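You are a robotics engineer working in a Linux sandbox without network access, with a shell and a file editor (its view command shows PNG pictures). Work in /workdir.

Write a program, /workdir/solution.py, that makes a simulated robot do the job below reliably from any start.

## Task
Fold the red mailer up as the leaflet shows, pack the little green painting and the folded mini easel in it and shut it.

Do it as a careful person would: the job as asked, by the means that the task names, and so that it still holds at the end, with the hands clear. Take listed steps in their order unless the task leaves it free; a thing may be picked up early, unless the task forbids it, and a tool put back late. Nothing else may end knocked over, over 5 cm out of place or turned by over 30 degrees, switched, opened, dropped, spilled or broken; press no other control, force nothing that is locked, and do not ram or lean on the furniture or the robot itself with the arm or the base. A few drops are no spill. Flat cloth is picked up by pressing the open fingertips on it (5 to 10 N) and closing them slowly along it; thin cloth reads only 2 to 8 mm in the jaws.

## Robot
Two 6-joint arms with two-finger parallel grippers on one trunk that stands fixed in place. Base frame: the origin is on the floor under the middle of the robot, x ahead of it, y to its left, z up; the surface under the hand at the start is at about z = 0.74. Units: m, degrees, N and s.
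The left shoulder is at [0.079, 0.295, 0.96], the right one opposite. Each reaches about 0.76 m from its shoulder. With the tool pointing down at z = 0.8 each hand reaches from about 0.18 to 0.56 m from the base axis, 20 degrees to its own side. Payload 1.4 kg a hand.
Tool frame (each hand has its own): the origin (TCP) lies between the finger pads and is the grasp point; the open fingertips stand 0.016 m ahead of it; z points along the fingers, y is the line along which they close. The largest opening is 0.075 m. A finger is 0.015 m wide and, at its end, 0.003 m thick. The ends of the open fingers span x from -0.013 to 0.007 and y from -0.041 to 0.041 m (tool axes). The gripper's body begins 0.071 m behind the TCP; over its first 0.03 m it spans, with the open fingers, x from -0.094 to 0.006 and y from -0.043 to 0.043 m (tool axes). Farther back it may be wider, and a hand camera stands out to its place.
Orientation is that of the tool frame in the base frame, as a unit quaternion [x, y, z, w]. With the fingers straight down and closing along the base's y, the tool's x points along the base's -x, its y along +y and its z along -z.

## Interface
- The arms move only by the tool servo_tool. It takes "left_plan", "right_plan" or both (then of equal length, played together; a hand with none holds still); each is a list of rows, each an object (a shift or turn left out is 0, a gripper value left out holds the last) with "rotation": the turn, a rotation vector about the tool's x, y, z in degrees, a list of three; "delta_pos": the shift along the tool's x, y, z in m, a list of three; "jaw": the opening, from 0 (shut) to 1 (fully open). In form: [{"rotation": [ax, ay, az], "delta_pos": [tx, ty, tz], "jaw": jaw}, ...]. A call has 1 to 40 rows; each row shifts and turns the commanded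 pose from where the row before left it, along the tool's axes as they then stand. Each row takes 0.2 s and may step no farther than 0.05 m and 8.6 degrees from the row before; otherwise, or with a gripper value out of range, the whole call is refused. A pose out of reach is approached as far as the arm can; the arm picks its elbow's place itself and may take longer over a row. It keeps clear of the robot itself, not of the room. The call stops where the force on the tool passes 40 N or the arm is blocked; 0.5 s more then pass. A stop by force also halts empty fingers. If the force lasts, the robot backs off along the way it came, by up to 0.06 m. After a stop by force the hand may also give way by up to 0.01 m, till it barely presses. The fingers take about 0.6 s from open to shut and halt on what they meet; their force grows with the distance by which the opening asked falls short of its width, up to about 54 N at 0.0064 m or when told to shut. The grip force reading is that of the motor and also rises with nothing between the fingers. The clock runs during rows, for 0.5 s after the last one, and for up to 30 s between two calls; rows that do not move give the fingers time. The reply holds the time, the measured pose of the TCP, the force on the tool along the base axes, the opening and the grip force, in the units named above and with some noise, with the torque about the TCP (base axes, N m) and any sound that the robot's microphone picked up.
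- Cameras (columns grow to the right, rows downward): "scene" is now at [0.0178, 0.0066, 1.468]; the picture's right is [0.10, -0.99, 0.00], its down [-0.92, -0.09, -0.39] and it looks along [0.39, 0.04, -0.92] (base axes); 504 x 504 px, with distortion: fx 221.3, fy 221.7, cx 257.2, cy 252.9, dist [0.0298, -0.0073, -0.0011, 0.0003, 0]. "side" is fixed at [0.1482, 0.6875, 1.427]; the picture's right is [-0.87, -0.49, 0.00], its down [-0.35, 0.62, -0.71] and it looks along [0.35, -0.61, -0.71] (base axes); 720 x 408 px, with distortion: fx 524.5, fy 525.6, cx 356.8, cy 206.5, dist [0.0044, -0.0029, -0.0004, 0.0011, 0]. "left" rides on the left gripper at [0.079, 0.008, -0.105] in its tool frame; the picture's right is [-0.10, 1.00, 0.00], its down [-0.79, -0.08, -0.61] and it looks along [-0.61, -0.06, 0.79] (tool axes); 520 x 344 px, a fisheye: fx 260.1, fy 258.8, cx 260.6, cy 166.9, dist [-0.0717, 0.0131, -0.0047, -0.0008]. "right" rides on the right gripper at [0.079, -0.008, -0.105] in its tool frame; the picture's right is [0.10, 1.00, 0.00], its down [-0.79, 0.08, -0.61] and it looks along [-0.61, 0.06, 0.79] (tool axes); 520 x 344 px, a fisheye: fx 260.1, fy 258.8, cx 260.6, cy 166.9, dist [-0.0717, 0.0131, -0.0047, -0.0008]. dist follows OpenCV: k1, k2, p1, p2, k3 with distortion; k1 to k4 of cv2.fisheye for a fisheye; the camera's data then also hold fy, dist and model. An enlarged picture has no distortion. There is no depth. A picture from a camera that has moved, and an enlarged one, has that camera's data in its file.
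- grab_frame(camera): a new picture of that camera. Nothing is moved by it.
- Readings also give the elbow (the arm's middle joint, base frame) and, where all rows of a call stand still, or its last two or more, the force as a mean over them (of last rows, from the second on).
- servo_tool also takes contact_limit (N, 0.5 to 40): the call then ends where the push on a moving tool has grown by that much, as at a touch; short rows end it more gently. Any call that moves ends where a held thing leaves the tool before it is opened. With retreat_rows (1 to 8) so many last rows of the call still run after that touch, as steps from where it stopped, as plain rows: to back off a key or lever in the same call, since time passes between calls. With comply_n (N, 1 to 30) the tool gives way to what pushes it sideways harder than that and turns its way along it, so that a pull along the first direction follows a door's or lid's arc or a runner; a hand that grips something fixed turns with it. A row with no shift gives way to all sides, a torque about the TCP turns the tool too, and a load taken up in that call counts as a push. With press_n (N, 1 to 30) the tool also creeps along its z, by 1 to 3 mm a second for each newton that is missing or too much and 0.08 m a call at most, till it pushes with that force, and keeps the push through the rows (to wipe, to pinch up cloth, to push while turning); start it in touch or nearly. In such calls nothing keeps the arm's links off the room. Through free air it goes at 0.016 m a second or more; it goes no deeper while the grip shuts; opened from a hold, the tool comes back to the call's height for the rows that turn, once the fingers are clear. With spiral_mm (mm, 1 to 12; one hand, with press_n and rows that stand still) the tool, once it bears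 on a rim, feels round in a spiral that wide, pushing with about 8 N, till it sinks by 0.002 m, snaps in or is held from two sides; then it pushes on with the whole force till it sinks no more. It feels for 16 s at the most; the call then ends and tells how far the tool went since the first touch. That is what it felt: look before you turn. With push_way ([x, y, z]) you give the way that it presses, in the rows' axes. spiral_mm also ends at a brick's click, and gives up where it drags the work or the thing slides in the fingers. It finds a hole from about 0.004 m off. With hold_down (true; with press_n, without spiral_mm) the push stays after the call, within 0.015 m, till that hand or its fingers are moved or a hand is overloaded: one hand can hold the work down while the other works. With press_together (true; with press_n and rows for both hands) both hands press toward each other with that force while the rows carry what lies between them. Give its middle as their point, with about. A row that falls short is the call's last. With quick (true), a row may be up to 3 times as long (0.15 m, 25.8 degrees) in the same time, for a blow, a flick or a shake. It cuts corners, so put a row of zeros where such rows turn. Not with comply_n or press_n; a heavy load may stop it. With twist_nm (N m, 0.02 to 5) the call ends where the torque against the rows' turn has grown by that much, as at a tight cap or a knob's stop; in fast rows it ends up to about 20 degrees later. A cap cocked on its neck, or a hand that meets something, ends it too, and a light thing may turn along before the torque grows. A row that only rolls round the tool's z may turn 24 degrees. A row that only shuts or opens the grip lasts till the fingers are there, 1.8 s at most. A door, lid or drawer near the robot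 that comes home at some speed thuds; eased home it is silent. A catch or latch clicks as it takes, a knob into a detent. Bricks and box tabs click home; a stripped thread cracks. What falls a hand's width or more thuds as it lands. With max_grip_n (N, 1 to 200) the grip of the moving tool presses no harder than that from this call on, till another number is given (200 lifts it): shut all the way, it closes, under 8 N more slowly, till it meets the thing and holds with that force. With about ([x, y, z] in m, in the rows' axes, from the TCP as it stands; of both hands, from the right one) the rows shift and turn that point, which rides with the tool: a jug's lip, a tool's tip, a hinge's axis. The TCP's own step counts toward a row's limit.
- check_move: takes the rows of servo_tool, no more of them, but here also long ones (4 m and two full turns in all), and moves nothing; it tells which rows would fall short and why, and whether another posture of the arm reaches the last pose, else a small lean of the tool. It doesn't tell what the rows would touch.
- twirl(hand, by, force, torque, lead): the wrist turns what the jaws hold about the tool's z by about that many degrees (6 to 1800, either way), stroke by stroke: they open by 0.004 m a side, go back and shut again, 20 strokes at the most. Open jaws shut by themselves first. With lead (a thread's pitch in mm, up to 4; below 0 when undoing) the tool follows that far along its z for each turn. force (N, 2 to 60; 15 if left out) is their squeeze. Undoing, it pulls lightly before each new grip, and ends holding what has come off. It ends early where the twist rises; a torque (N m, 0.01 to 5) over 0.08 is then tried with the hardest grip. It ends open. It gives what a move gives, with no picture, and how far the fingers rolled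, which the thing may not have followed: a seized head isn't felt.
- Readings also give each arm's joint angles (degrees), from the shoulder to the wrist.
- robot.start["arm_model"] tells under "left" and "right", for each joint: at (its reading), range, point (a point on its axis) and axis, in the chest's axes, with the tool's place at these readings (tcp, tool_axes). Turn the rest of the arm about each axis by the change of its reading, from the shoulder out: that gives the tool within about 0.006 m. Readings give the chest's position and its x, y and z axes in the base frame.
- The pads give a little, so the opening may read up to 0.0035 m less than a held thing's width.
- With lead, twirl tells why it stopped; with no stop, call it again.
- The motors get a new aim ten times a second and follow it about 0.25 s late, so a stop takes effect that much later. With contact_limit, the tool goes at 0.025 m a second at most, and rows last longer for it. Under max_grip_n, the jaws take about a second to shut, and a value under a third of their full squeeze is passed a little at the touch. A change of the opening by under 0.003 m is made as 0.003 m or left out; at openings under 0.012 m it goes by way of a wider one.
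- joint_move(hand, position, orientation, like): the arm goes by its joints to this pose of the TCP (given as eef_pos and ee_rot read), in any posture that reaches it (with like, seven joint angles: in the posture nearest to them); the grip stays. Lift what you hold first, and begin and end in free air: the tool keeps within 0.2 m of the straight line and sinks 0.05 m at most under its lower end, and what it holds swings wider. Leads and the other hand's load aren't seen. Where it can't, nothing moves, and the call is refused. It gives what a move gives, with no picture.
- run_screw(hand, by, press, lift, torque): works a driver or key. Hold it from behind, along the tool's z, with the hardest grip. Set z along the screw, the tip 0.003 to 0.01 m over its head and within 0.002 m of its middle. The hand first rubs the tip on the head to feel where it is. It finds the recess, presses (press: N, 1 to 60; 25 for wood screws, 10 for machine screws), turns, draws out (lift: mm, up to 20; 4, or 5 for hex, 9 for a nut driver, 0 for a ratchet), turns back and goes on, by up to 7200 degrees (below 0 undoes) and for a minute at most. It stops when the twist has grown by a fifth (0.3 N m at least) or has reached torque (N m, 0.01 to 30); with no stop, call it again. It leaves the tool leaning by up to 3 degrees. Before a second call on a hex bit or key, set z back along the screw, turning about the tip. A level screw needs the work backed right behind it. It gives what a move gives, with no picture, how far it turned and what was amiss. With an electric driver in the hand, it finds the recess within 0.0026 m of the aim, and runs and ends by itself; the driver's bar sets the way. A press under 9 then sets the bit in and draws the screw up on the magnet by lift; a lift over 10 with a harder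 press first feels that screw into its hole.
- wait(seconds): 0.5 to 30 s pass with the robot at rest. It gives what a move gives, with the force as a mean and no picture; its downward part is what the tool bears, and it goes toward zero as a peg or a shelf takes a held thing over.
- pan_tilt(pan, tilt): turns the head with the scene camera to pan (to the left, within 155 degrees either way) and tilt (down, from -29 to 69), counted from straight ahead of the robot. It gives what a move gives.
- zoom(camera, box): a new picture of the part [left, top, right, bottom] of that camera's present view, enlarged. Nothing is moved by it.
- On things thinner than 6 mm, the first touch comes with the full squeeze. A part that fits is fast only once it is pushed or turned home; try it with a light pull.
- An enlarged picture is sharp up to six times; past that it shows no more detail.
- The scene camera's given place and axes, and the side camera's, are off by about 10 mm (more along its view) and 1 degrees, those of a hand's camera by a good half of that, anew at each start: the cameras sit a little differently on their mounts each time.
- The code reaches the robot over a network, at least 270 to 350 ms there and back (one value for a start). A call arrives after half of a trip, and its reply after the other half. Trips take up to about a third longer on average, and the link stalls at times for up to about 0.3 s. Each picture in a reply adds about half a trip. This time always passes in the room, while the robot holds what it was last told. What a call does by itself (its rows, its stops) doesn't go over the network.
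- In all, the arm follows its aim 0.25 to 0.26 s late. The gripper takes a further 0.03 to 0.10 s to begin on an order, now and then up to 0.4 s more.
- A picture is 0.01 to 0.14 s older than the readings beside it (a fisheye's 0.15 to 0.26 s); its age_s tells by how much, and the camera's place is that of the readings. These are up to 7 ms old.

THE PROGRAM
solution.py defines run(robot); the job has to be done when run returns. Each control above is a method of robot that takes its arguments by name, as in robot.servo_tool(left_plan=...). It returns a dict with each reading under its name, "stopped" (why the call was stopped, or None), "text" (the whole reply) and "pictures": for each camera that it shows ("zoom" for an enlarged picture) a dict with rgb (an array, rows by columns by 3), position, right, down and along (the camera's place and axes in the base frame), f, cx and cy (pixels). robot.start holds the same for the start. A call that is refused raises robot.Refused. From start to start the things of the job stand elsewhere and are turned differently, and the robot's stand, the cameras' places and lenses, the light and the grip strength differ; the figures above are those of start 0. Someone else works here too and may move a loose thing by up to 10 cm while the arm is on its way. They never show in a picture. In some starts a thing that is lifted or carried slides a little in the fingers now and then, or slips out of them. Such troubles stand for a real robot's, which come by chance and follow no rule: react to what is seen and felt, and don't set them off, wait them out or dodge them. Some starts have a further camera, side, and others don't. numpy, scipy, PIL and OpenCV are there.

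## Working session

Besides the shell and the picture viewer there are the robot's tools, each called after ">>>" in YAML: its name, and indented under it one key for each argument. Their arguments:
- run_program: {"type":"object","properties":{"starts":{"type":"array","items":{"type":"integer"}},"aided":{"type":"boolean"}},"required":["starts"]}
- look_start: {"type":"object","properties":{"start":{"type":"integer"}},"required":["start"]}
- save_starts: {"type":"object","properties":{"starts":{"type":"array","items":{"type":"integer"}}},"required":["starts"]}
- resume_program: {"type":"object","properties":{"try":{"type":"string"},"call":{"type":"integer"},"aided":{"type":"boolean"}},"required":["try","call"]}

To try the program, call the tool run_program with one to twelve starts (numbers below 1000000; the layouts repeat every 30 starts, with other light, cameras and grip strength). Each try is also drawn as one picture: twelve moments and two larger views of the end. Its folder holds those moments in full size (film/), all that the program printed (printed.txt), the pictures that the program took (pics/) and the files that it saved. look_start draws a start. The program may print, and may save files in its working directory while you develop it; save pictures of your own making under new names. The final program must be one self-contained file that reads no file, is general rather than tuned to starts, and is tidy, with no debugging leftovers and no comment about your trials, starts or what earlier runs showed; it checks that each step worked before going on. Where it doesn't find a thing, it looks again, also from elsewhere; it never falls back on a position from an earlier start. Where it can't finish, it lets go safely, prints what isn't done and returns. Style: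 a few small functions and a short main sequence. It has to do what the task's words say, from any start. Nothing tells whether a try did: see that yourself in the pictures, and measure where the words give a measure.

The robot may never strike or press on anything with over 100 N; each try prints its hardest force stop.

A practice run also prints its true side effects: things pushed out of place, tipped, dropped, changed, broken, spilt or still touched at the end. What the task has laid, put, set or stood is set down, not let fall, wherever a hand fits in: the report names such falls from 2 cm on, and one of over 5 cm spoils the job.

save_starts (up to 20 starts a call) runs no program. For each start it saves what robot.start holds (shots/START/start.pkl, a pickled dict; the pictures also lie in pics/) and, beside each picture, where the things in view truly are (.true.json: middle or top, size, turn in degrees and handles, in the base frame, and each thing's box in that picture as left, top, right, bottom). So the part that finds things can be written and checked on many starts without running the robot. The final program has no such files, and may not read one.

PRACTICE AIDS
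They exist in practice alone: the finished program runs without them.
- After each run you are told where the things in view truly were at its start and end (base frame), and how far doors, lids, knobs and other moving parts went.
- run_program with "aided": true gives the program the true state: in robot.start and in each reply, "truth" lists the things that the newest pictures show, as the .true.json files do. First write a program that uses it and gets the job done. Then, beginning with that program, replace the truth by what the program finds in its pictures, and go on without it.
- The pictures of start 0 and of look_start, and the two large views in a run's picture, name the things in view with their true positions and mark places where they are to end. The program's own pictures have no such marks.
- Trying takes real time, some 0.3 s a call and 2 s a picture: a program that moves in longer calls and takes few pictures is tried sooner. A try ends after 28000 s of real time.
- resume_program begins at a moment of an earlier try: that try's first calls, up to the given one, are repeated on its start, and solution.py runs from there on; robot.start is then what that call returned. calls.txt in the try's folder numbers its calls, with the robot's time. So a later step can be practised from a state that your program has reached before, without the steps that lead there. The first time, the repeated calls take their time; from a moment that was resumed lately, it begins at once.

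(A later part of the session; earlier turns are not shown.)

View /workdir/tmp/a.png

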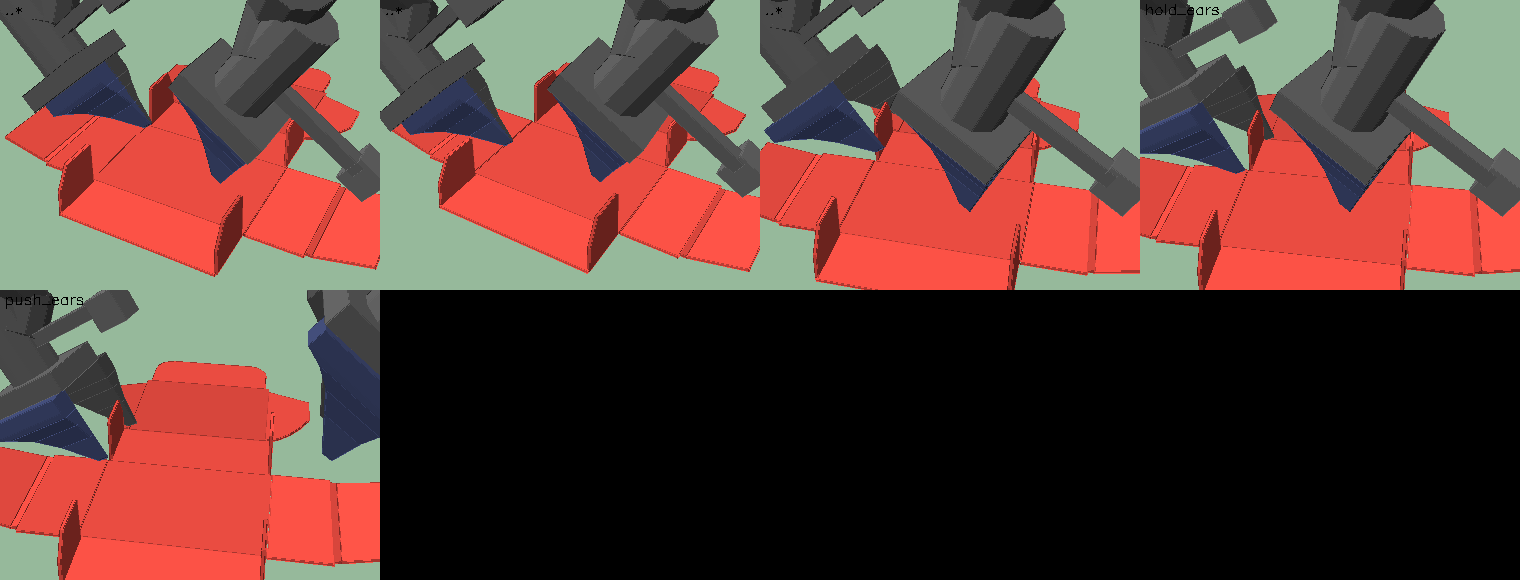

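```bash
cd /workdir; ls; wc -l src/* dev/*; cat mk2 sv last
```

```text
an1.py
an2.py
an3.py
an4.py
an5.py
an6.py
dev
geo.py
last
mk
mk2
mont.py
pics
px
pz
runs
shots
solution.py
src
st
start0
summ.py
sv
tmp
    87 src/a_geo.py
   162 src/b_arm.py
    61 src/c_model.py
   126 src/d_rig.py
    49 src/e_cam.py
   177 src/f_track.py
    58 src/g_items.py
    93 src/h_survey.py
    99 src/i_goods.py
    68 src/j_drag.py
    81 src/k_crease.py
   125 src/l_tray.py
   104 src/m_lid.py
    31 dev/an_probe.py
    34 dev/an_probe2.py
    33 dev/an_probe3.py
    75 dev/base.py
    26 dev/cal0.py
    55 dev/chor0.py
   178 dev/chor_054.py
   175 dev/chor_065.py
   175 dev/chor_066.py
    25 dev/e1.py
    10 dev/e10.py
    13 dev/e11.py
    23 dev/e12.py
    24 dev/e13.py
    20 dev/e14.py
    30 dev/e2.py
    29 dev/e3.py
    29 dev/e4.py
    24 dev/e5.py
    26 dev/e6.py
    33 dev/e7.py
    31 dev/e8.py
    22 dev/e9.py
     5 dev/f1.py
    20 dev/f2.py
    21 dev/g1.py
    83 dev/harness.py
    34 dev/kin.py
     8 dev/log.py
    11 dev/mock.py
    13 dev/mont.py
    34 dev/rig0.py
    81 dev/rig1.py
   146 dev/sim.py
     5 dev/t1.py
    34 dev/v.py
    40 dev/vis0.py
  2946 total
#!/bin/sh
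cd /workdir; cat src/*.py dev/harness.py "$@" > solution.py; python3 -c "exec(open('solution.py').read())"
#!/bin/sh
d=$(ls -d /workdir/runs/${1}* | tail -1); echo $d; cat $d/saved.txt | while read a n t; do echo -n "$n:$(grep " $t s wait" $d/calls.txt | cut -d' ' -f1) "; done; echo
#!/bin/sh
# last N [cols] [width]
d=$(ls -d /workdir/runs/* | tail -1); python3 /workdir/dev/mont.py ${2:-3} ${3:-0} $(ls $d/pics/*.png | tail -$1); grep wait $d/calls.txt | tail -4
```

```bash
cd /workdir; cat src/a_geo.py src/b_arm.py src/c_model.py src/d_rig.py
```

```text
"""Fold the red mailer, pack the painting and the easel in it and shut it.

Lengths are in millimetres and angles in degrees. The mailer's own frame has its origin
under the middle of its base: u runs to its right wall, v to its lid and z up. Hand
motions are written for the right hand in that frame and mirrored for the left one.
"""
import re
from dataclasses import dataclass, replace
from functools import partial

import cv2
import numpy as np
from scipy.optimize import least_squares
from scipy.spatial import ConvexHull
from scipy.spatial.transform import Rotation

UP = np.array([0.0, 0.0, 1.0])


class Failed(Exception):
    """A step could not be done."""


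def require(condition, complaint):
    if not condition:
        raise Failed(complaint)


# ---------------------------------------------------------------- geometry

def unit(v):
    v = np.asarray(v, float)
    return v / np.linalg.norm(v, axis=-1, keepdims=True).clip(1e-12)


def cos(a):
    return np.cos(np.radians(a))


def sin(a):
    return np.sin(np.radians(a))


def wrap(a, period=360):
    return (a + period / 2) % period - period / 2


def ramp(x, none, full):
    return np.clip((x - none) / (full - none), 0, 1)


def spin(w):
    """Rotation matrix of a rotation vector in degrees."""
    return cv2.Rodrigues(np.radians(np.asarray(w, float)))[0]


def unspin(R):
    return Rotation.from_matrix(R).as_rotvec(degrees=True)


def pose(R=np.eye(3), p=(0, 0, 0)):
    T = np.eye(4)
    T[:3, :3], T[:3, 3] = R, p
    return T


def planar(x, y, yaw, z=0.0):
    return pose(spin(UP * yaw), (x, y, z))


def inverse(T):
    return pose(T[:3, :3].T, -T[:3, :3].T @ T[:3, 3])


def apply(T, points):
    return np.asarray(points, float) @ T[:3, :3].T + T[:3, 3]


def axes(z, x):
    """Right-handed axes with this z, and x as near to the given one as it can be."""
    z, x = unit(z), np.asarray(x, float)
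    x = unit(x - z * (x @ z))
    return np.stack([x, np.cross(z, x), z], 1)


def yaw_of(T):
    return np.degrees(np.arctan2(T[1, 0], T[0, 0]))
# ---------------------------------------------------------------- arms

JOINTS = [0, 1, 3, 4, 5, 6]
STIFFNESS = np.radians([450e3, 330e3, 330e3, 20e3, 18e3, 10e3])    # N mm per degree
FRICTION_LAG = np.array([0.0, 0.25, 0.25, 0.5, 0.5, 0.8])
TIP = np.array([0.0, 0.0, 16.0])
FULL_GAP = 75.0
STAND_EDGE = np.array([150.0, 790.0])


@dataclass
class Goal:
    """A place for the point between the fingertips, with the force that it is to exert."""
    at: np.ndarray
    R: np.ndarray
    push: np.ndarray
    gap: float

    def moved(self, T):
        return Goal(apply(T, self.at), T[:3, :3] @ self.R, T[:3, :3] @ self.push, self.gap)

    def shifted(self, by):
        return replace(self, at=self.at + by)

    def pushing(self, force):
        return replace(self, push=force)

    def opened(self, gap):
        return replace(self, gap=gap)

    def raised(self, by):
        return self.shifted(by * UP).pushing(np.zeros(3))

    def backed(self, by):
        return self.shifted(-by * self.R[:, 2]).pushing(np.zeros(3))

    def toward(self, other, t):
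        R = self.R @ spin(t * unspin(self.R.T @ other.R))
        return Goal(self.at + t * (other.at - self.at), R, self.push + t * (other.push - self.push),
                    self.gap + t * (other.gap - self.gap))


def goal(at, z=(0, 0, -1), x=(0, -1, 0), push=(0, 0, 0), gap=0.0, point=(0, 0, 0)):
    """Fingers along z, camera toward x, and `point` (tool axes, from the tips) at `at`."""
    R = axes(z, x)
    return Goal(np.asarray(at, float) - R @ np.asarray(point, float), R, np.asarray(push, float), gap)


class Arm:
    """Kinematics of one arm, and what is known of the errors in its readings."""

    def __init__(self, name, start):
        model = start["arm_model"][name]
        chest = pose(np.array(start["chest axes"]).T, np.array(start["chest position"]) * 1000)
        self.name, self.side = name, 1 if name == "right" else -1
        self.zero = np.array(model["at"])[JOINTS]
        self.limits = np.array(model["range"])[JOINTS].T
        self.points = apply(chest, np.array(model["point"])[JOINTS] * 1000)
        self.axes = unit(np.array(model["axis"])[JOINTS]) @ chest[:3, :3].T
        tool = Rotation.from_matrix(np.array(model["tool_axes"]).T).as_matrix()
        self.tool = chest @ pose(tool, np.array(model["tcp"]) * 1000)
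        self.offsets, self.shift, self.lag, self.effort = np.zeros(6), np.zeros(3), np.zeros(6), 1.0
        self.read(start)
        self.anchor()
        self.mount = inverse(self.reading) @ View(start["pictures"][name]).pose

    def bearing(self, point):
        x, y = point[:2] - self.points[0][:2]
        return np.degrees(np.arctan2(y, x))

    def chain(self, q):
        """Tool pose, joint axes and joint points at the joint angles q."""
        R, p, joint_axes, joint_points = np.eye(3), np.zeros(3), [], []
        for axis, point, angle in zip(self.axes, self.points, q - self.zero):
            joint_axes.append(R @ axis)
            joint_points.append(R @ point + p)
            turn = spin(axis * angle)
            p, R = p + R @ (point - turn @ point), R @ turn
        return pose(R, p) @ self.tool, np.array(joint_axes), np.array(joint_points)

    def solve(self, target, q):
        """Joint angles for a tool pose, from the guess q, and whether they reach it."""
        for _ in range(40):
            T, joint_axes, joint_points = self.chain(q)
            miss = np.r_[target[:3, 3] - T[:3, 3], 3 * unspin(target[:3, :3] @ T[:3, :3].T)]
            if np.abs(miss).max() < 0.03:
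                break
            J = np.vstack([np.radians(np.cross(joint_axes, T[:3, 3] - joint_points)).T, 3 * joint_axes.T])
            step = np.linalg.solve(J.T @ J + 0.003 * np.eye(6), J.T @ miss)
            q = np.clip(q + step * min(1, 20 / np.abs(step).max()), *self.limits)
        return q, np.linalg.norm(miss) < 1

    def posture(self, g, guess=(0, 40, 100, 45, 90, 0)):
        """True joint angles that put the fingers at a goal in the base frame."""
        return self.solve(pose(g.R, g.at - g.R @ TIP - self.shift), np.array(guess, float))

    def reaches(self, *goals):
        """Whether the arm gets there with its elbow bent and its camera clear of the robot's stand."""
        for q, reached in map(self.posture, goals):
            clearance = np.linalg.norm(((self.chain(q)[0] @ self.mount)[[0, 2], 3] - STAND_EDGE).clip(0))
            if not reached or np.abs(q - self.limits).min() < 5 or q[2] < 37 or clearance < 65:
                return False
        return True

    def read(self, reply):
        R = Rotation.from_quat(reply[self.name + "_ee_rot"]).as_matrix()
        self.reading = pose(R, np.array(reply[self.name + "_eef_pos"]) * 1000)
        self.q = self.solve(self.reading, np.array(reply[self.name + "_joint angles"])[JOINTS])[0]
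        self.gap = reply[self.name + "_finger_gap"] * 1000
        self.force, self.moment = np.array(reply[self.name + "_force"]), np.array(reply[self.name + "_moment"]) * 1000

    def true_pose(self, q=None):
        return pose(p=self.shift) @ self.chain((self.q if q is None else q) + self.offsets)[0]

    def anchor(self, gap=FULL_GAP):
        """Take the measured pose as the commanded one, as the robot does after a stop."""
        T = self.true_pose()
        self.command, self.aimed, self.adrift = self.reading, self.q + self.offsets, True
        self.goal = Goal(apply(T, TIP), T[:3, :3], np.zeros(3), gap)

    def row(self, g):
        """The servo row to a nearby goal, allowing for the joints' give and friction."""
        q, reached = self.posture(g, self.aimed)
        if not reached:
            raise Failed(f"the {self.name} hand cannot reach {g.at.round()}")
        T, joint_axes, joint_points = self.chain(q)
        torque = np.cross(joint_axes, apply(T, TIP) - joint_points) @ g.push * self.effort
        self.lag = np.clip(self.lag + 2 * (q - self.aimed), -FRICTION_LAG, FRICTION_LAG)
        sent = np.clip(q + torque / STIFFNESS + self.lag - self.offsets, self.limits[0] + 0.5, self.limits[1] - 0.5)
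        command = self.chain(sent)[0]
        step = inverse(self.command) @ command
        self.command, self.aimed, self.goal = command, q, g
        return {"delta_pos": (step[:3, 3] / 1000).tolist(), "rotation": unspin(step[:3, :3]).tolist(),
                "jaw": float(np.clip(g.gap / FULL_GAP, 0, 1))}

    def detour(self, first, last):
        """Goals from one to another through free air, with the wrist turning the way that it can."""
        start = self.posture(first, self.aimed)[0]
        end, reached = self.posture(last)
        if not reached:
            raise Failed(f"the {self.name} hand cannot reach {last.at.round()}")
        goals = []
        for t in np.linspace(0, 1, 9)[1:-1]:
            q = start + t * (end - start)
            T = pose(p=self.shift) @ self.chain(q)[0]
            g = replace(first.toward(last, t), R=T[:3, :3])
            T = pose(p=self.shift) @ self.chain(np.clip(self.posture(g, q)[0], *(self.limits + [[2], [-2]])))[0]
            goals.append(replace(g, at=apply(T, TIP), R=T[:3, :3]))
        return goals + [last]

    def path(self, goals, pace):
        """Goals no farther apart than `pace` along straight lines through the given ones."""
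        path, last = [], self.goal
        for g in goals:
            turn = np.linalg.norm(unspin(last.R.T @ g.R))
            length = np.linalg.norm(g.at - last.at) + 1.5 * np.linalg.norm(g.push - last.push)
            n = int(max(length / pace, turn / min(5.5, pace / 2), abs(g.gap - last.gap) / min(20, 2 * pace))) + 1
            path += [last.toward(g, (i + 1) / n) for i in range(n)]
            last = g
        return path


# ---------------------------------------------------------------- the mailer

CARD = 2.8
BLANK_MIDDLE = np.array([0.0, 54.0, 0.0])
GYRATION = 145.0


@dataclass
class Panel:
    """A flat part of the blank: its outline, and the crease that joins it to its parent."""
    parent: str
    pivot: tuple
    outward: tuple
    outline: np.ndarray


def blank_panels():
    def both_halves(half):
        half = np.array(half, float)
        return np.vstack([half, half[::-1] * [-1, 1]])

    ear = np.array([(85, 59.5), (134, 59.5), (137, 63), (137, 98), (112, 112), (85, 113.5)])
    wing = np.array([(77.5, 117), (92, 122), (106, 134), (117, 148), (127, 165), (127, 201), (77.5, 218)])
    flap = [(72.5, 225), (72.5, 256), (70.8, 264.4), (66.1, 271.6), (58.9, 276.3), (50.5, 278)]
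    panels = {
        "base": Panel("", (0, 0), (0, 0), both_halves([(88.2, -56.5), (88.2, 56.5)])),
        "front": Panel("base", (0, -56.5), (0, -1), both_halves([(4, -105.8), (9, -110), (10.5, -115.5), (85, -115.5), (85, -56.5)])),
        "back": Panel("base", (0, 56.5), (0, 1), both_halves([(85, 56.5), (85, 115.7)])),
        "lid": Panel("back", (0, 115.7), (0, 1), both_halves([(77.5, 115.7), (77.5, 225)])),
        "flap": Panel("lid", (0, 225), (0, 1), both_halves(flap)),
    }
    for side, s in (("right", 1), ("left", -1)):
        for name, parent, crease, outline in (
                ("front ear", "front", 85, ear[::-1] * [1, -1]),
                ("back ear", "back", 85, ear),
                ("wing", "lid", 77.5, wing),
                ("outer", "base", 88.2, [(88.2, -57.3), (147.2, -57.3), (147.2, 57.3), (88.2, 57.3)]),
                ("top", side + " outer", 147.2, [(147.2, -53.5), (154, -53.5), (154, 53.5), (147.2, 53.5)]),
                ("inner", side + " top", 154, [(154, -53.5), (210.5, -50.5), (210.5, 50.5), (154, 53.5)])):
            panels[f"{side} {name}"] = Panel(parent, (s * crease, 0), (s, 0), (np.array(outline) * [s, 1])[::s])
    return panels


PANELS = blank_panels()
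CREASES = list(PANELS)[1:]


def hinged(pivot, outward, angle):
    R, pivot = spin(np.array([outward[1], -outward[0], 0]) * angle), np.array([*pivot, CARD / 2])
    return pose(R, pivot - R @ pivot)


def folded(angles):
    """For each panel, the transform from the flat blank to its place at these crease angles.

    The angle of the base tells how far the whole has rocked over onto its back wall."""
    places = {"base": hinged(PANELS["back"].pivot, (0, -1), angles.get("base", 0))}
    for name in CREASES:
        panel = PANELS[name]
        places[name] = places[panel.parent] @ hinged(panel.pivot, panel.outward, angles[name])
    return places
# ---------------------------------------------------------------- moving

FORCE_CEILING = 30.0


def mirrored(g, side):
    flip = np.array([side, 1, 1])
    return Goal(g.at * flip, g.R * flip[:, None] * [1, side, 1], g.push * flip, g.gap)


class Rig:
    """The robot, and what is known of the mailer: its frame `box` and its crease angles."""

    def __init__(self, robot):
        self.robot = robot
        self.right, self.left = self.arms = [Arm(name, robot.start) for name in ("right", "left")]
        self.box, self.angles = np.eye(4), dict.fromkeys(CREASES, 0.0)
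        self.head, self.correction, self.tints = robot.start["pictures"]["scene"], np.eye(4), {}
        self.heard = ""

    def other(self, arm):
        return self.left if arm is self.right else self.right

    def take(self, reply):
        for arm in self.arms:
            arm.read(reply)
        self.heard += reply["text"]
        return reply

    def send(self, paths):
        """Play one call's worth of goals, and return why the robot stopped, if it did."""
        before = {arm: vars(arm).copy() for arm in paths}
        try:
            rows = {arm.name + "_plan": [arm.row(g) for g in path] for arm, path in paths.items()}
            reply = self.take(self.robot.servo_tool(**rows))
        except (Failed, self.robot.Refused) as error:
            for arm, state in before.items():
                vars(arm).update(state)
            raise Failed(str(error)) from error
        for arm in paths:
            arm.adrift |= "out of reach" in reply["text"]
        short = max(map(float, re.findall(r"short by (\d+\.\d+) m", reply["text"])), default=0)
        return reply["stopped"] or ("a hand cannot get where it should" if short > 0.012 else None)

    def play(self, plans, pace, rest=0, patience=2):
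        """Take the arms through their goals (base frame) together, then stand for `rest` rows."""
        paths = {arm: arm.path(goals, pace) for arm, goals in plans.items()}
        length = max(map(len, paths.values())) + rest
        paths = {arm: path + path[-1:] * (length - len(path)) for arm, path in paths.items()}
        for first in range(0, length, 40):
            stop = self.send({arm: path[first:first + 40] for arm, path in paths.items()})
            if stop:
                row = min(first + min(map(int, re.findall(r"row (\d+)", stop)), default=1), length) - 1
                self.regain({arm: paths[arm][row] if arm in paths else arm.goal for arm in self.arms}, stop, patience)
                self.play({arm: path[row:] for arm, path in paths.items()}, pace, 0, patience - 1)
                return

    def regain(self, goals, stop, patience):
        """Take up the pushes that a stop has ended, more gently, unless a hand has run into something."""
        for arm, g in goals.items():
            arm.anchor(g.gap)
            arm.effort *= 0.8 if "force" in stop and arm.name in stop else 1
        pressing = any(arm.name in stop and np.linalg.norm(g.push) > 5 for arm, g in goals.items())
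        require(patience and (pressing or "held thing" in stop), stop)
        self.play({arm: [g] for arm, g in goals.items()}, 12, patience=0)

    def grip(self, arm, gap, force=200):
        """Move the jaws alone; they keep to this squeeze till the next such call."""
        self.take(self.robot.servo_tool(**{arm.name + "_plan": [{"jaw": gap / FULL_GAP}]}, max_grip_n=force))
        arm.goal = arm.goal.opened(gap)

    def placed(self, arm, goals):
        return [mirrored(g, arm.side).moved(self.box) for g in goals]

    def go(self, arm, *goals, pace=10, rest=0):
        self.play({arm: self.placed(arm, goals)}, pace, rest)

    def both(self, plans, pace=10, rest=0):
        self.play({arm: self.placed(arm, goals) for arm, goals in plans.items()}, pace, rest)

    def press(self, arm, g, force, pace=8, rest=0):
        """Bear down at a goal with this force, or with less where the robot's limit is near."""
        self.go(arm, g.pushing(g.push - force / 2 * UP), pace=pace)
        spare = (FORCE_CEILING - np.linalg.norm(arm.force)) / 1.2
        self.go(arm, g.pushing(g.push - min(force, force / 2 + spare) * UP), pace=pace, rest=rest)

    def travel(self, ends):
        self.fly({arm: self.placed(arm, [g])[0] for arm, g in ends.items()})

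    def fly(self, ends, rest=0):
        """Take the arms through free air to these goals (base frame)."""
        self.play({arm: arm.detour(arm.goal, g) for arm, g in ends.items()}, 40, rest)
        for arm in ends:
            if arm.adrift or np.linalg.norm(apply(arm.true_pose(), TIP) - arm.goal.at) > 6:
                self.reset(arm)

    def reset(self, arm):
        """Send the commanded pose outright, since rows only say how it changes."""
        self.take(self.robot.joint_move(
            hand=arm.name, position=(arm.command[:3, 3] / 1000).tolist(), like=np.insert(arm.q, 2, 0).tolist(),
            orientation=Rotation.from_matrix(arm.command[:3, :3]).as_quat().tolist()))
        arm.adrift, arm.effort = False, 1.0

    def aim(self, arm):
        """The arm's present goal, in the terms that `go` takes."""
        return mirrored(arm.goal.moved(inverse(self.box)), arm.side)

    def tip(self, arm, point=(0, 0, 0)):
        """Where the fingertips are measured to be, in the terms that `go` takes."""
        point = TIP + np.multiply(point, [1, arm.side, 1])
        return apply(inverse(self.box) @ arm.true_pose(), point) * [arm.side, 1, 1]

    def picture(self, camera):
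        return self.robot.grab_frame(camera=camera)["pictures"][camera]

    def overhead(self, centre, half):
        """An enlarged view from the head of a square of the table."""
        corners = View(self.head, self.correction).pixels(level_grid(centre, half, half)).reshape(-1, 2)
        corners = corners.clip(0, self.head["rgb"].shape[1::-1])
        reply = self.robot.zoom(camera="scene", box=[*corners.min(0).tolist(), *corners.max(0).tolist()])
        return View(reply["pictures"]["zoom"], self.correction)

    def hand_view(self, arm):
        view = View(self.picture(arm.name))
        view.pose = arm.true_pose() @ arm.mount
        return view
```

```bash
cd /workdir; cat src/k_crease.py src/l_tray.py
```

```text
# ---------------------------------------------------------------- creasing the blank

U, V = np.eye(3)[:2]


def on(panel, point, **angles):
    """Where a point of a panel is at these angles, given by kind of crease."""
    return apply(folded({name: angles.get(name.split()[-1], 0) for name in CREASES})[panel], point)


def rise(rig, *arms):
    """Take the hands up off the mailer and out to its sides."""
    rig.both({arm: [rig.aim(arm).raised(4)] for arm in arms}, pace=7)
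    rig.both({arm: [rig.aim(arm).raised(max(0, 120 - rig.aim(arm).at[2]))] for arm in arms}, pace=40)
    rig.travel({arm: goal((225, -30, 170), (-0.3, 0, -1), gap=arm.goal.gap) for arm in arms})


def hold_down(rig, arm, u, v):
    """Pin the blank to the table, with the wrist leant out of the other hand's way."""
    g = goal((u, v, 2), (-0.65, np.interp(v, (-80, 0, 20, 80), (0.25, 0, 0, 0.7)), -1), U)
    rig.go(arm, g.raised(90), g.raised(20), pace=40)
    rig.go(arm, g.raised(3), pace=8)
    rig.press(arm, g, 21)


def lever(hinge, v, angle, radius, lean, inward=0, onward=0, lift=0):
    """Shut fingers with their flat against a panel that stands at `angle` on a crease along v."""
    out, ahead = U * cos(angle) + UP * sin(angle), UP * cos(angle) - U * sin(angle)
    z = -sin(lean), np.interp(v, (-80, 0, 80), (-0.1, 0, 0.38)), -cos(lean)
    return goal((hinge, v, lift) + radius * out, z, push=onward * ahead - inward * out, point=(0, 2, 0))


def pry(rig, arm, hinge, edge, v):
    """Lift a flat panel's edge off the table by the friction of the fingers pushed against it."""
    at, r = partial(lever, hinge, v), edge - hinge
    g = at(0, r + 6, -5)
    rig.go(arm, g.raised(90), g.raised(20), pace=40)
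    rig.go(arm, g.raised(5), g.pushing(-7 * UP), at(0, r, -5, 13, -7), pace=5)
    rig.go(arm, *[at(a, r, -5 - 0.4 * a, 10, 1) for a in range(5, 51, 5)], pace=8)
    rig.go(arm, at(45, r + 15, -8), at(15, r + 15, 10), pace=15)


def crease_ear(rig, arm, end):
    """Lay an ear right over, so that it springs back to stand upright."""
    v = 78 * end
    at = partial(lever, 85, v)
    hold_down(rig, rig.other(arm), 25, v)
    pry(rig, arm, 85, 137, v)
    over = [at(a, 40, 25, lift=a / 35) for a in range(20, 181, 20)]
    rig.go(arm, at(4, 60, 25), at(6, 44, 25), *over, at(180, 40, 25, onward=4, lift=5), pace=12)
    rig.go(arm, *[at(a, 40, 25, lift=5) for a in range(160, 59, -25)], pace=25)
    rise(rig, *rig.arms)


def curl_side(rig, arm):
    """Bend the end of a side wall up far enough for a finger to get under it."""
    hold_down(rig, rig.other(arm), 45, 15)
    pry(rig, arm, 154, 210.5, 0)
    rise(rig, *rig.arms)


def on_ear(end, spot, gap, angle, inward=0, onward=0, off=0):
    """The fingers' slanting edge laid level across an ear whose wall is at `angle`; end is 1 at the back."""
    at = on("right back ear", (*spot, CARD / 2), back=angle, ear=94)
    out, flip = unit((at - (0, 56.5, CARD / 2)) * [0, 1, 1]), np.array([1, end, 1])
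    along = -cos(44), 0.1 * (gap > 0), -sin(44)
    return goal((at + off * out) * flip, along, UP, (onward * np.cross(U, out) - inward * out) * flip, gap,
                point=(-21, end * gap / 2, -17))


def crease_wall(rig, arm, end):
    """Stand the front or back wall up by its ear; it springs halfway back."""
    at = partial(on_ear, end, (124, 105), 0)
    hold_down(rig, rig.other(arm), 30, 0)
    rig.travel({arm: at(0, off=15).raised(70)})
    rig.go(arm, at(0, off=15), pace=30)
    rig.go(arm, at(0, 3), *[at(a, 6.5, 4 + 0.7 * end) for a in (*range(0, 91, 10), 97)])
    rig.go(arm, *[at(a, 2) for a in (85, 70, 55)], at(42), at(42, off=15), pace=15)
    rise(rig, *rig.arms)


# ---------------------------------------------------------------- putting up the tray

def front_grip(angle, gap, height=32):
    slant = max(angle, 78)
    return goal(on("front", (48, -56.5 - height, CARD / 2), front=angle), (-0.5, cos(slant), -sin(slant)), U, gap=gap)


def pinch_front(rig, arm):
    """Stand the front wall up between the fingers, and hold the mailer by it."""
    g = front_grip(rig.angles["front"], 40, 42).shifted(-5 * V)
    rig.go(arm, g.raised(90), g.raised(40), pace=40)
    rig.go(arm, g, pace=12)
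    rig.go(arm, front_grip(60, 26, 38), front_grip(75, 14, 34), front_grip(88, 8), pace=7)
    rig.go(arm, front_grip(88, 0), front_grip(88, 0).pushing(-10 * UP), rest=2)
    require(1 < arm.gap < 5, "the front wall is not between the fingers")


def let_go_front(rig, arm):
    rig.go(arm, front_grip(88, 0), front_grip(88, 12), rest=2)
    rig.go(arm, front_grip(88, 12, 75), pace=12)
    rise(rig, arm)


def hold_ears(rig, arm):
    """Draw the back wall up by its ear and bear on both ears of this side, which keeps both walls up."""
    at, first = partial(on_ear, 1, (103, 112.5), 73), rig.angles["back"]
    rig.travel({arm: at(first, off=12).raised(60)})
    rig.go(arm, at(first, off=12), pace=30)
    rig.go(arm, at(first, 6), *[at(first + t * (92 - first), 10, 7 * t) for t in np.linspace(0, 1, 9)], pace=7)
    rig.press(arm, at(92).shifted(-4 * V).pushing(-3 * V), 26, pace=5)
    for _ in range(4):
        off = load_centre(rig, arm)
        log('off', off)
        if abs(off) < 10:
            return
        g = rig.aim(arm)
        rig.go(arm, replace(g, R=spin(U * np.clip(off / 9, -3.5, 3.5)) @ g.R), pace=4, rest=1)
    raise Failed("the fingers do not bear on both ears")


def load_centre(rig, arm):
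    """How far behind the middle of the hand its downward push acts."""
    return rig.box[:3, 0] @ arm.moment / max(arm.force[2], 8)


def ease_back(rig, arm, by):
    """Shift the hand on the ears backward: a back wall that leans in is in the way of the side wall's top."""
    start = rig.tip(arm)[1]
    rig.go(arm, rig.aim(arm).pushing(rig.aim(arm).push * UP))
    for _ in range(10):
        if (rig.tip(arm)[1] - start) / by > 0.8:
            break
        rig.go(arm, rig.aim(arm).shifted(1.2 * np.sign(by) * V))


def side_grip(z, gap, v=-8, pitch=25):
    return goal((85, v, z), (0, sin(pitch), -cos(pitch)), gap=gap)


def push_ears(rig, arm):
    """Push both ears of this side well in, since one that splays out blocks the side wall."""
    def at(u):
        return goal((u, 0, 24), (-cos(50), 0, -sin(50)), -UP, gap=54)

    rig.travel({arm: at(122).raised(70)})
    rig.go(arm, at(122), pace=25)
    rig.go(arm, at(58).pushing(-3 * U), pace=12, rest=2)
    rig.go(arm, at(110), at(130).raised(75), pace=25)


def straddle(u, z, gap, pitch=25, lean=0):
    """Fingers either side of a side wall, the inner one at (u, z)."""
    along = -sin(lean), sin(pitch) * cos(lean), -cos(pitch) * cos(lean)
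    return goal((u, -8, z), along, gap=gap, point=(0, gap / 2 + 1, 0))


def raise_side(rig, arm):
    """Get a finger under a side wall's curled end and swing the whole side upright."""
    def at(angle):
        late = ramp(angle, 35, 90)
        r = 81 + 19 * late
        return straddle(92 + r * cos(angle), r * sin(angle), 50 * late ** 2, 25 * late, 55 - 50 * late)

    under = [straddle(u, z, 0, 0, 55) for u, z in ((232, 2), (203, 2), (192, 12), (176, 14))]
    rig.travel({arm: under[0].raised(90)})
    rig.go(arm, under[0].raised(20), pace=40)
    rig.go(arm, under[0], *[g.pushing(-2 * U) for g in under[1:]], pace=7)
    rig.go(arm, *[at(a).pushing(2 * (UP * cos(a + 20) - U * sin(a + 20))) for a in range(20, 91, 10)])


def rolling(angle):
    """One finger on the inner wall, `angle` past upright, and the other outside the outer wall."""
    r = np.interp(angle, (0, 45, 90, 150), (40, 38, 40, 51))
    u = 88.2 - 6.8 * ramp(angle, 0, 90) - r * sin(angle) + 3 * cos(angle)
    return straddle(u, 60.4 + r * cos(angle) + 3 * sin(angle), 50 if angle <= 90 else 90 - u, 25, 5 * ramp(angle, 165, 120))


def roll_side(rig, arm):
    """Roll the inner wall over the ears, and pinch it to the outer wall."""
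    rig.go(arm, *map(rolling, range(15, 151, 15)), straddle(64, 10, 26), straddle(74, 13, 16), straddle(84, 16, 0), rest=4)


def seat_side(rig, arm):
    """Draw the pinched side wall down and press on its top, so that its tabs click into their slots."""
    rig.go(arm, side_grip(16, 0).pushing(-15 * UP))
    rig.grip(arm, 0, 7)
    rig.go(arm, side_grip(8, 0).pushing(-14 * UP), pace=3)
    rig.go(arm, side_grip(9, 0))
    rig.grip(arm, 24)
    rig.go(arm, side_grip(75, 24), side_grip(75, 4), pace=15, rest=1)
    rig.go(arm, side_grip(65, 4), pace=6)
    rig.press(arm, side_grip(64, 4), 25, pace=6, rest=2)
    rig.go(arm, side_grip(65, 4), side_grip(80, 4), pace=15)


def hold_side(rig, arm):
    rig.go(arm, side_grip(80, 26), side_grip(25, 26), side_grip(25, 0), side_grip(25, 0).pushing(-8 * UP), pace=12)


def let_go_side(rig, arm):
    rig.grip(arm, 20)
    rig.go(arm, rig.aim(arm).raised(70), pace=15)
    rise(rig, arm)
```

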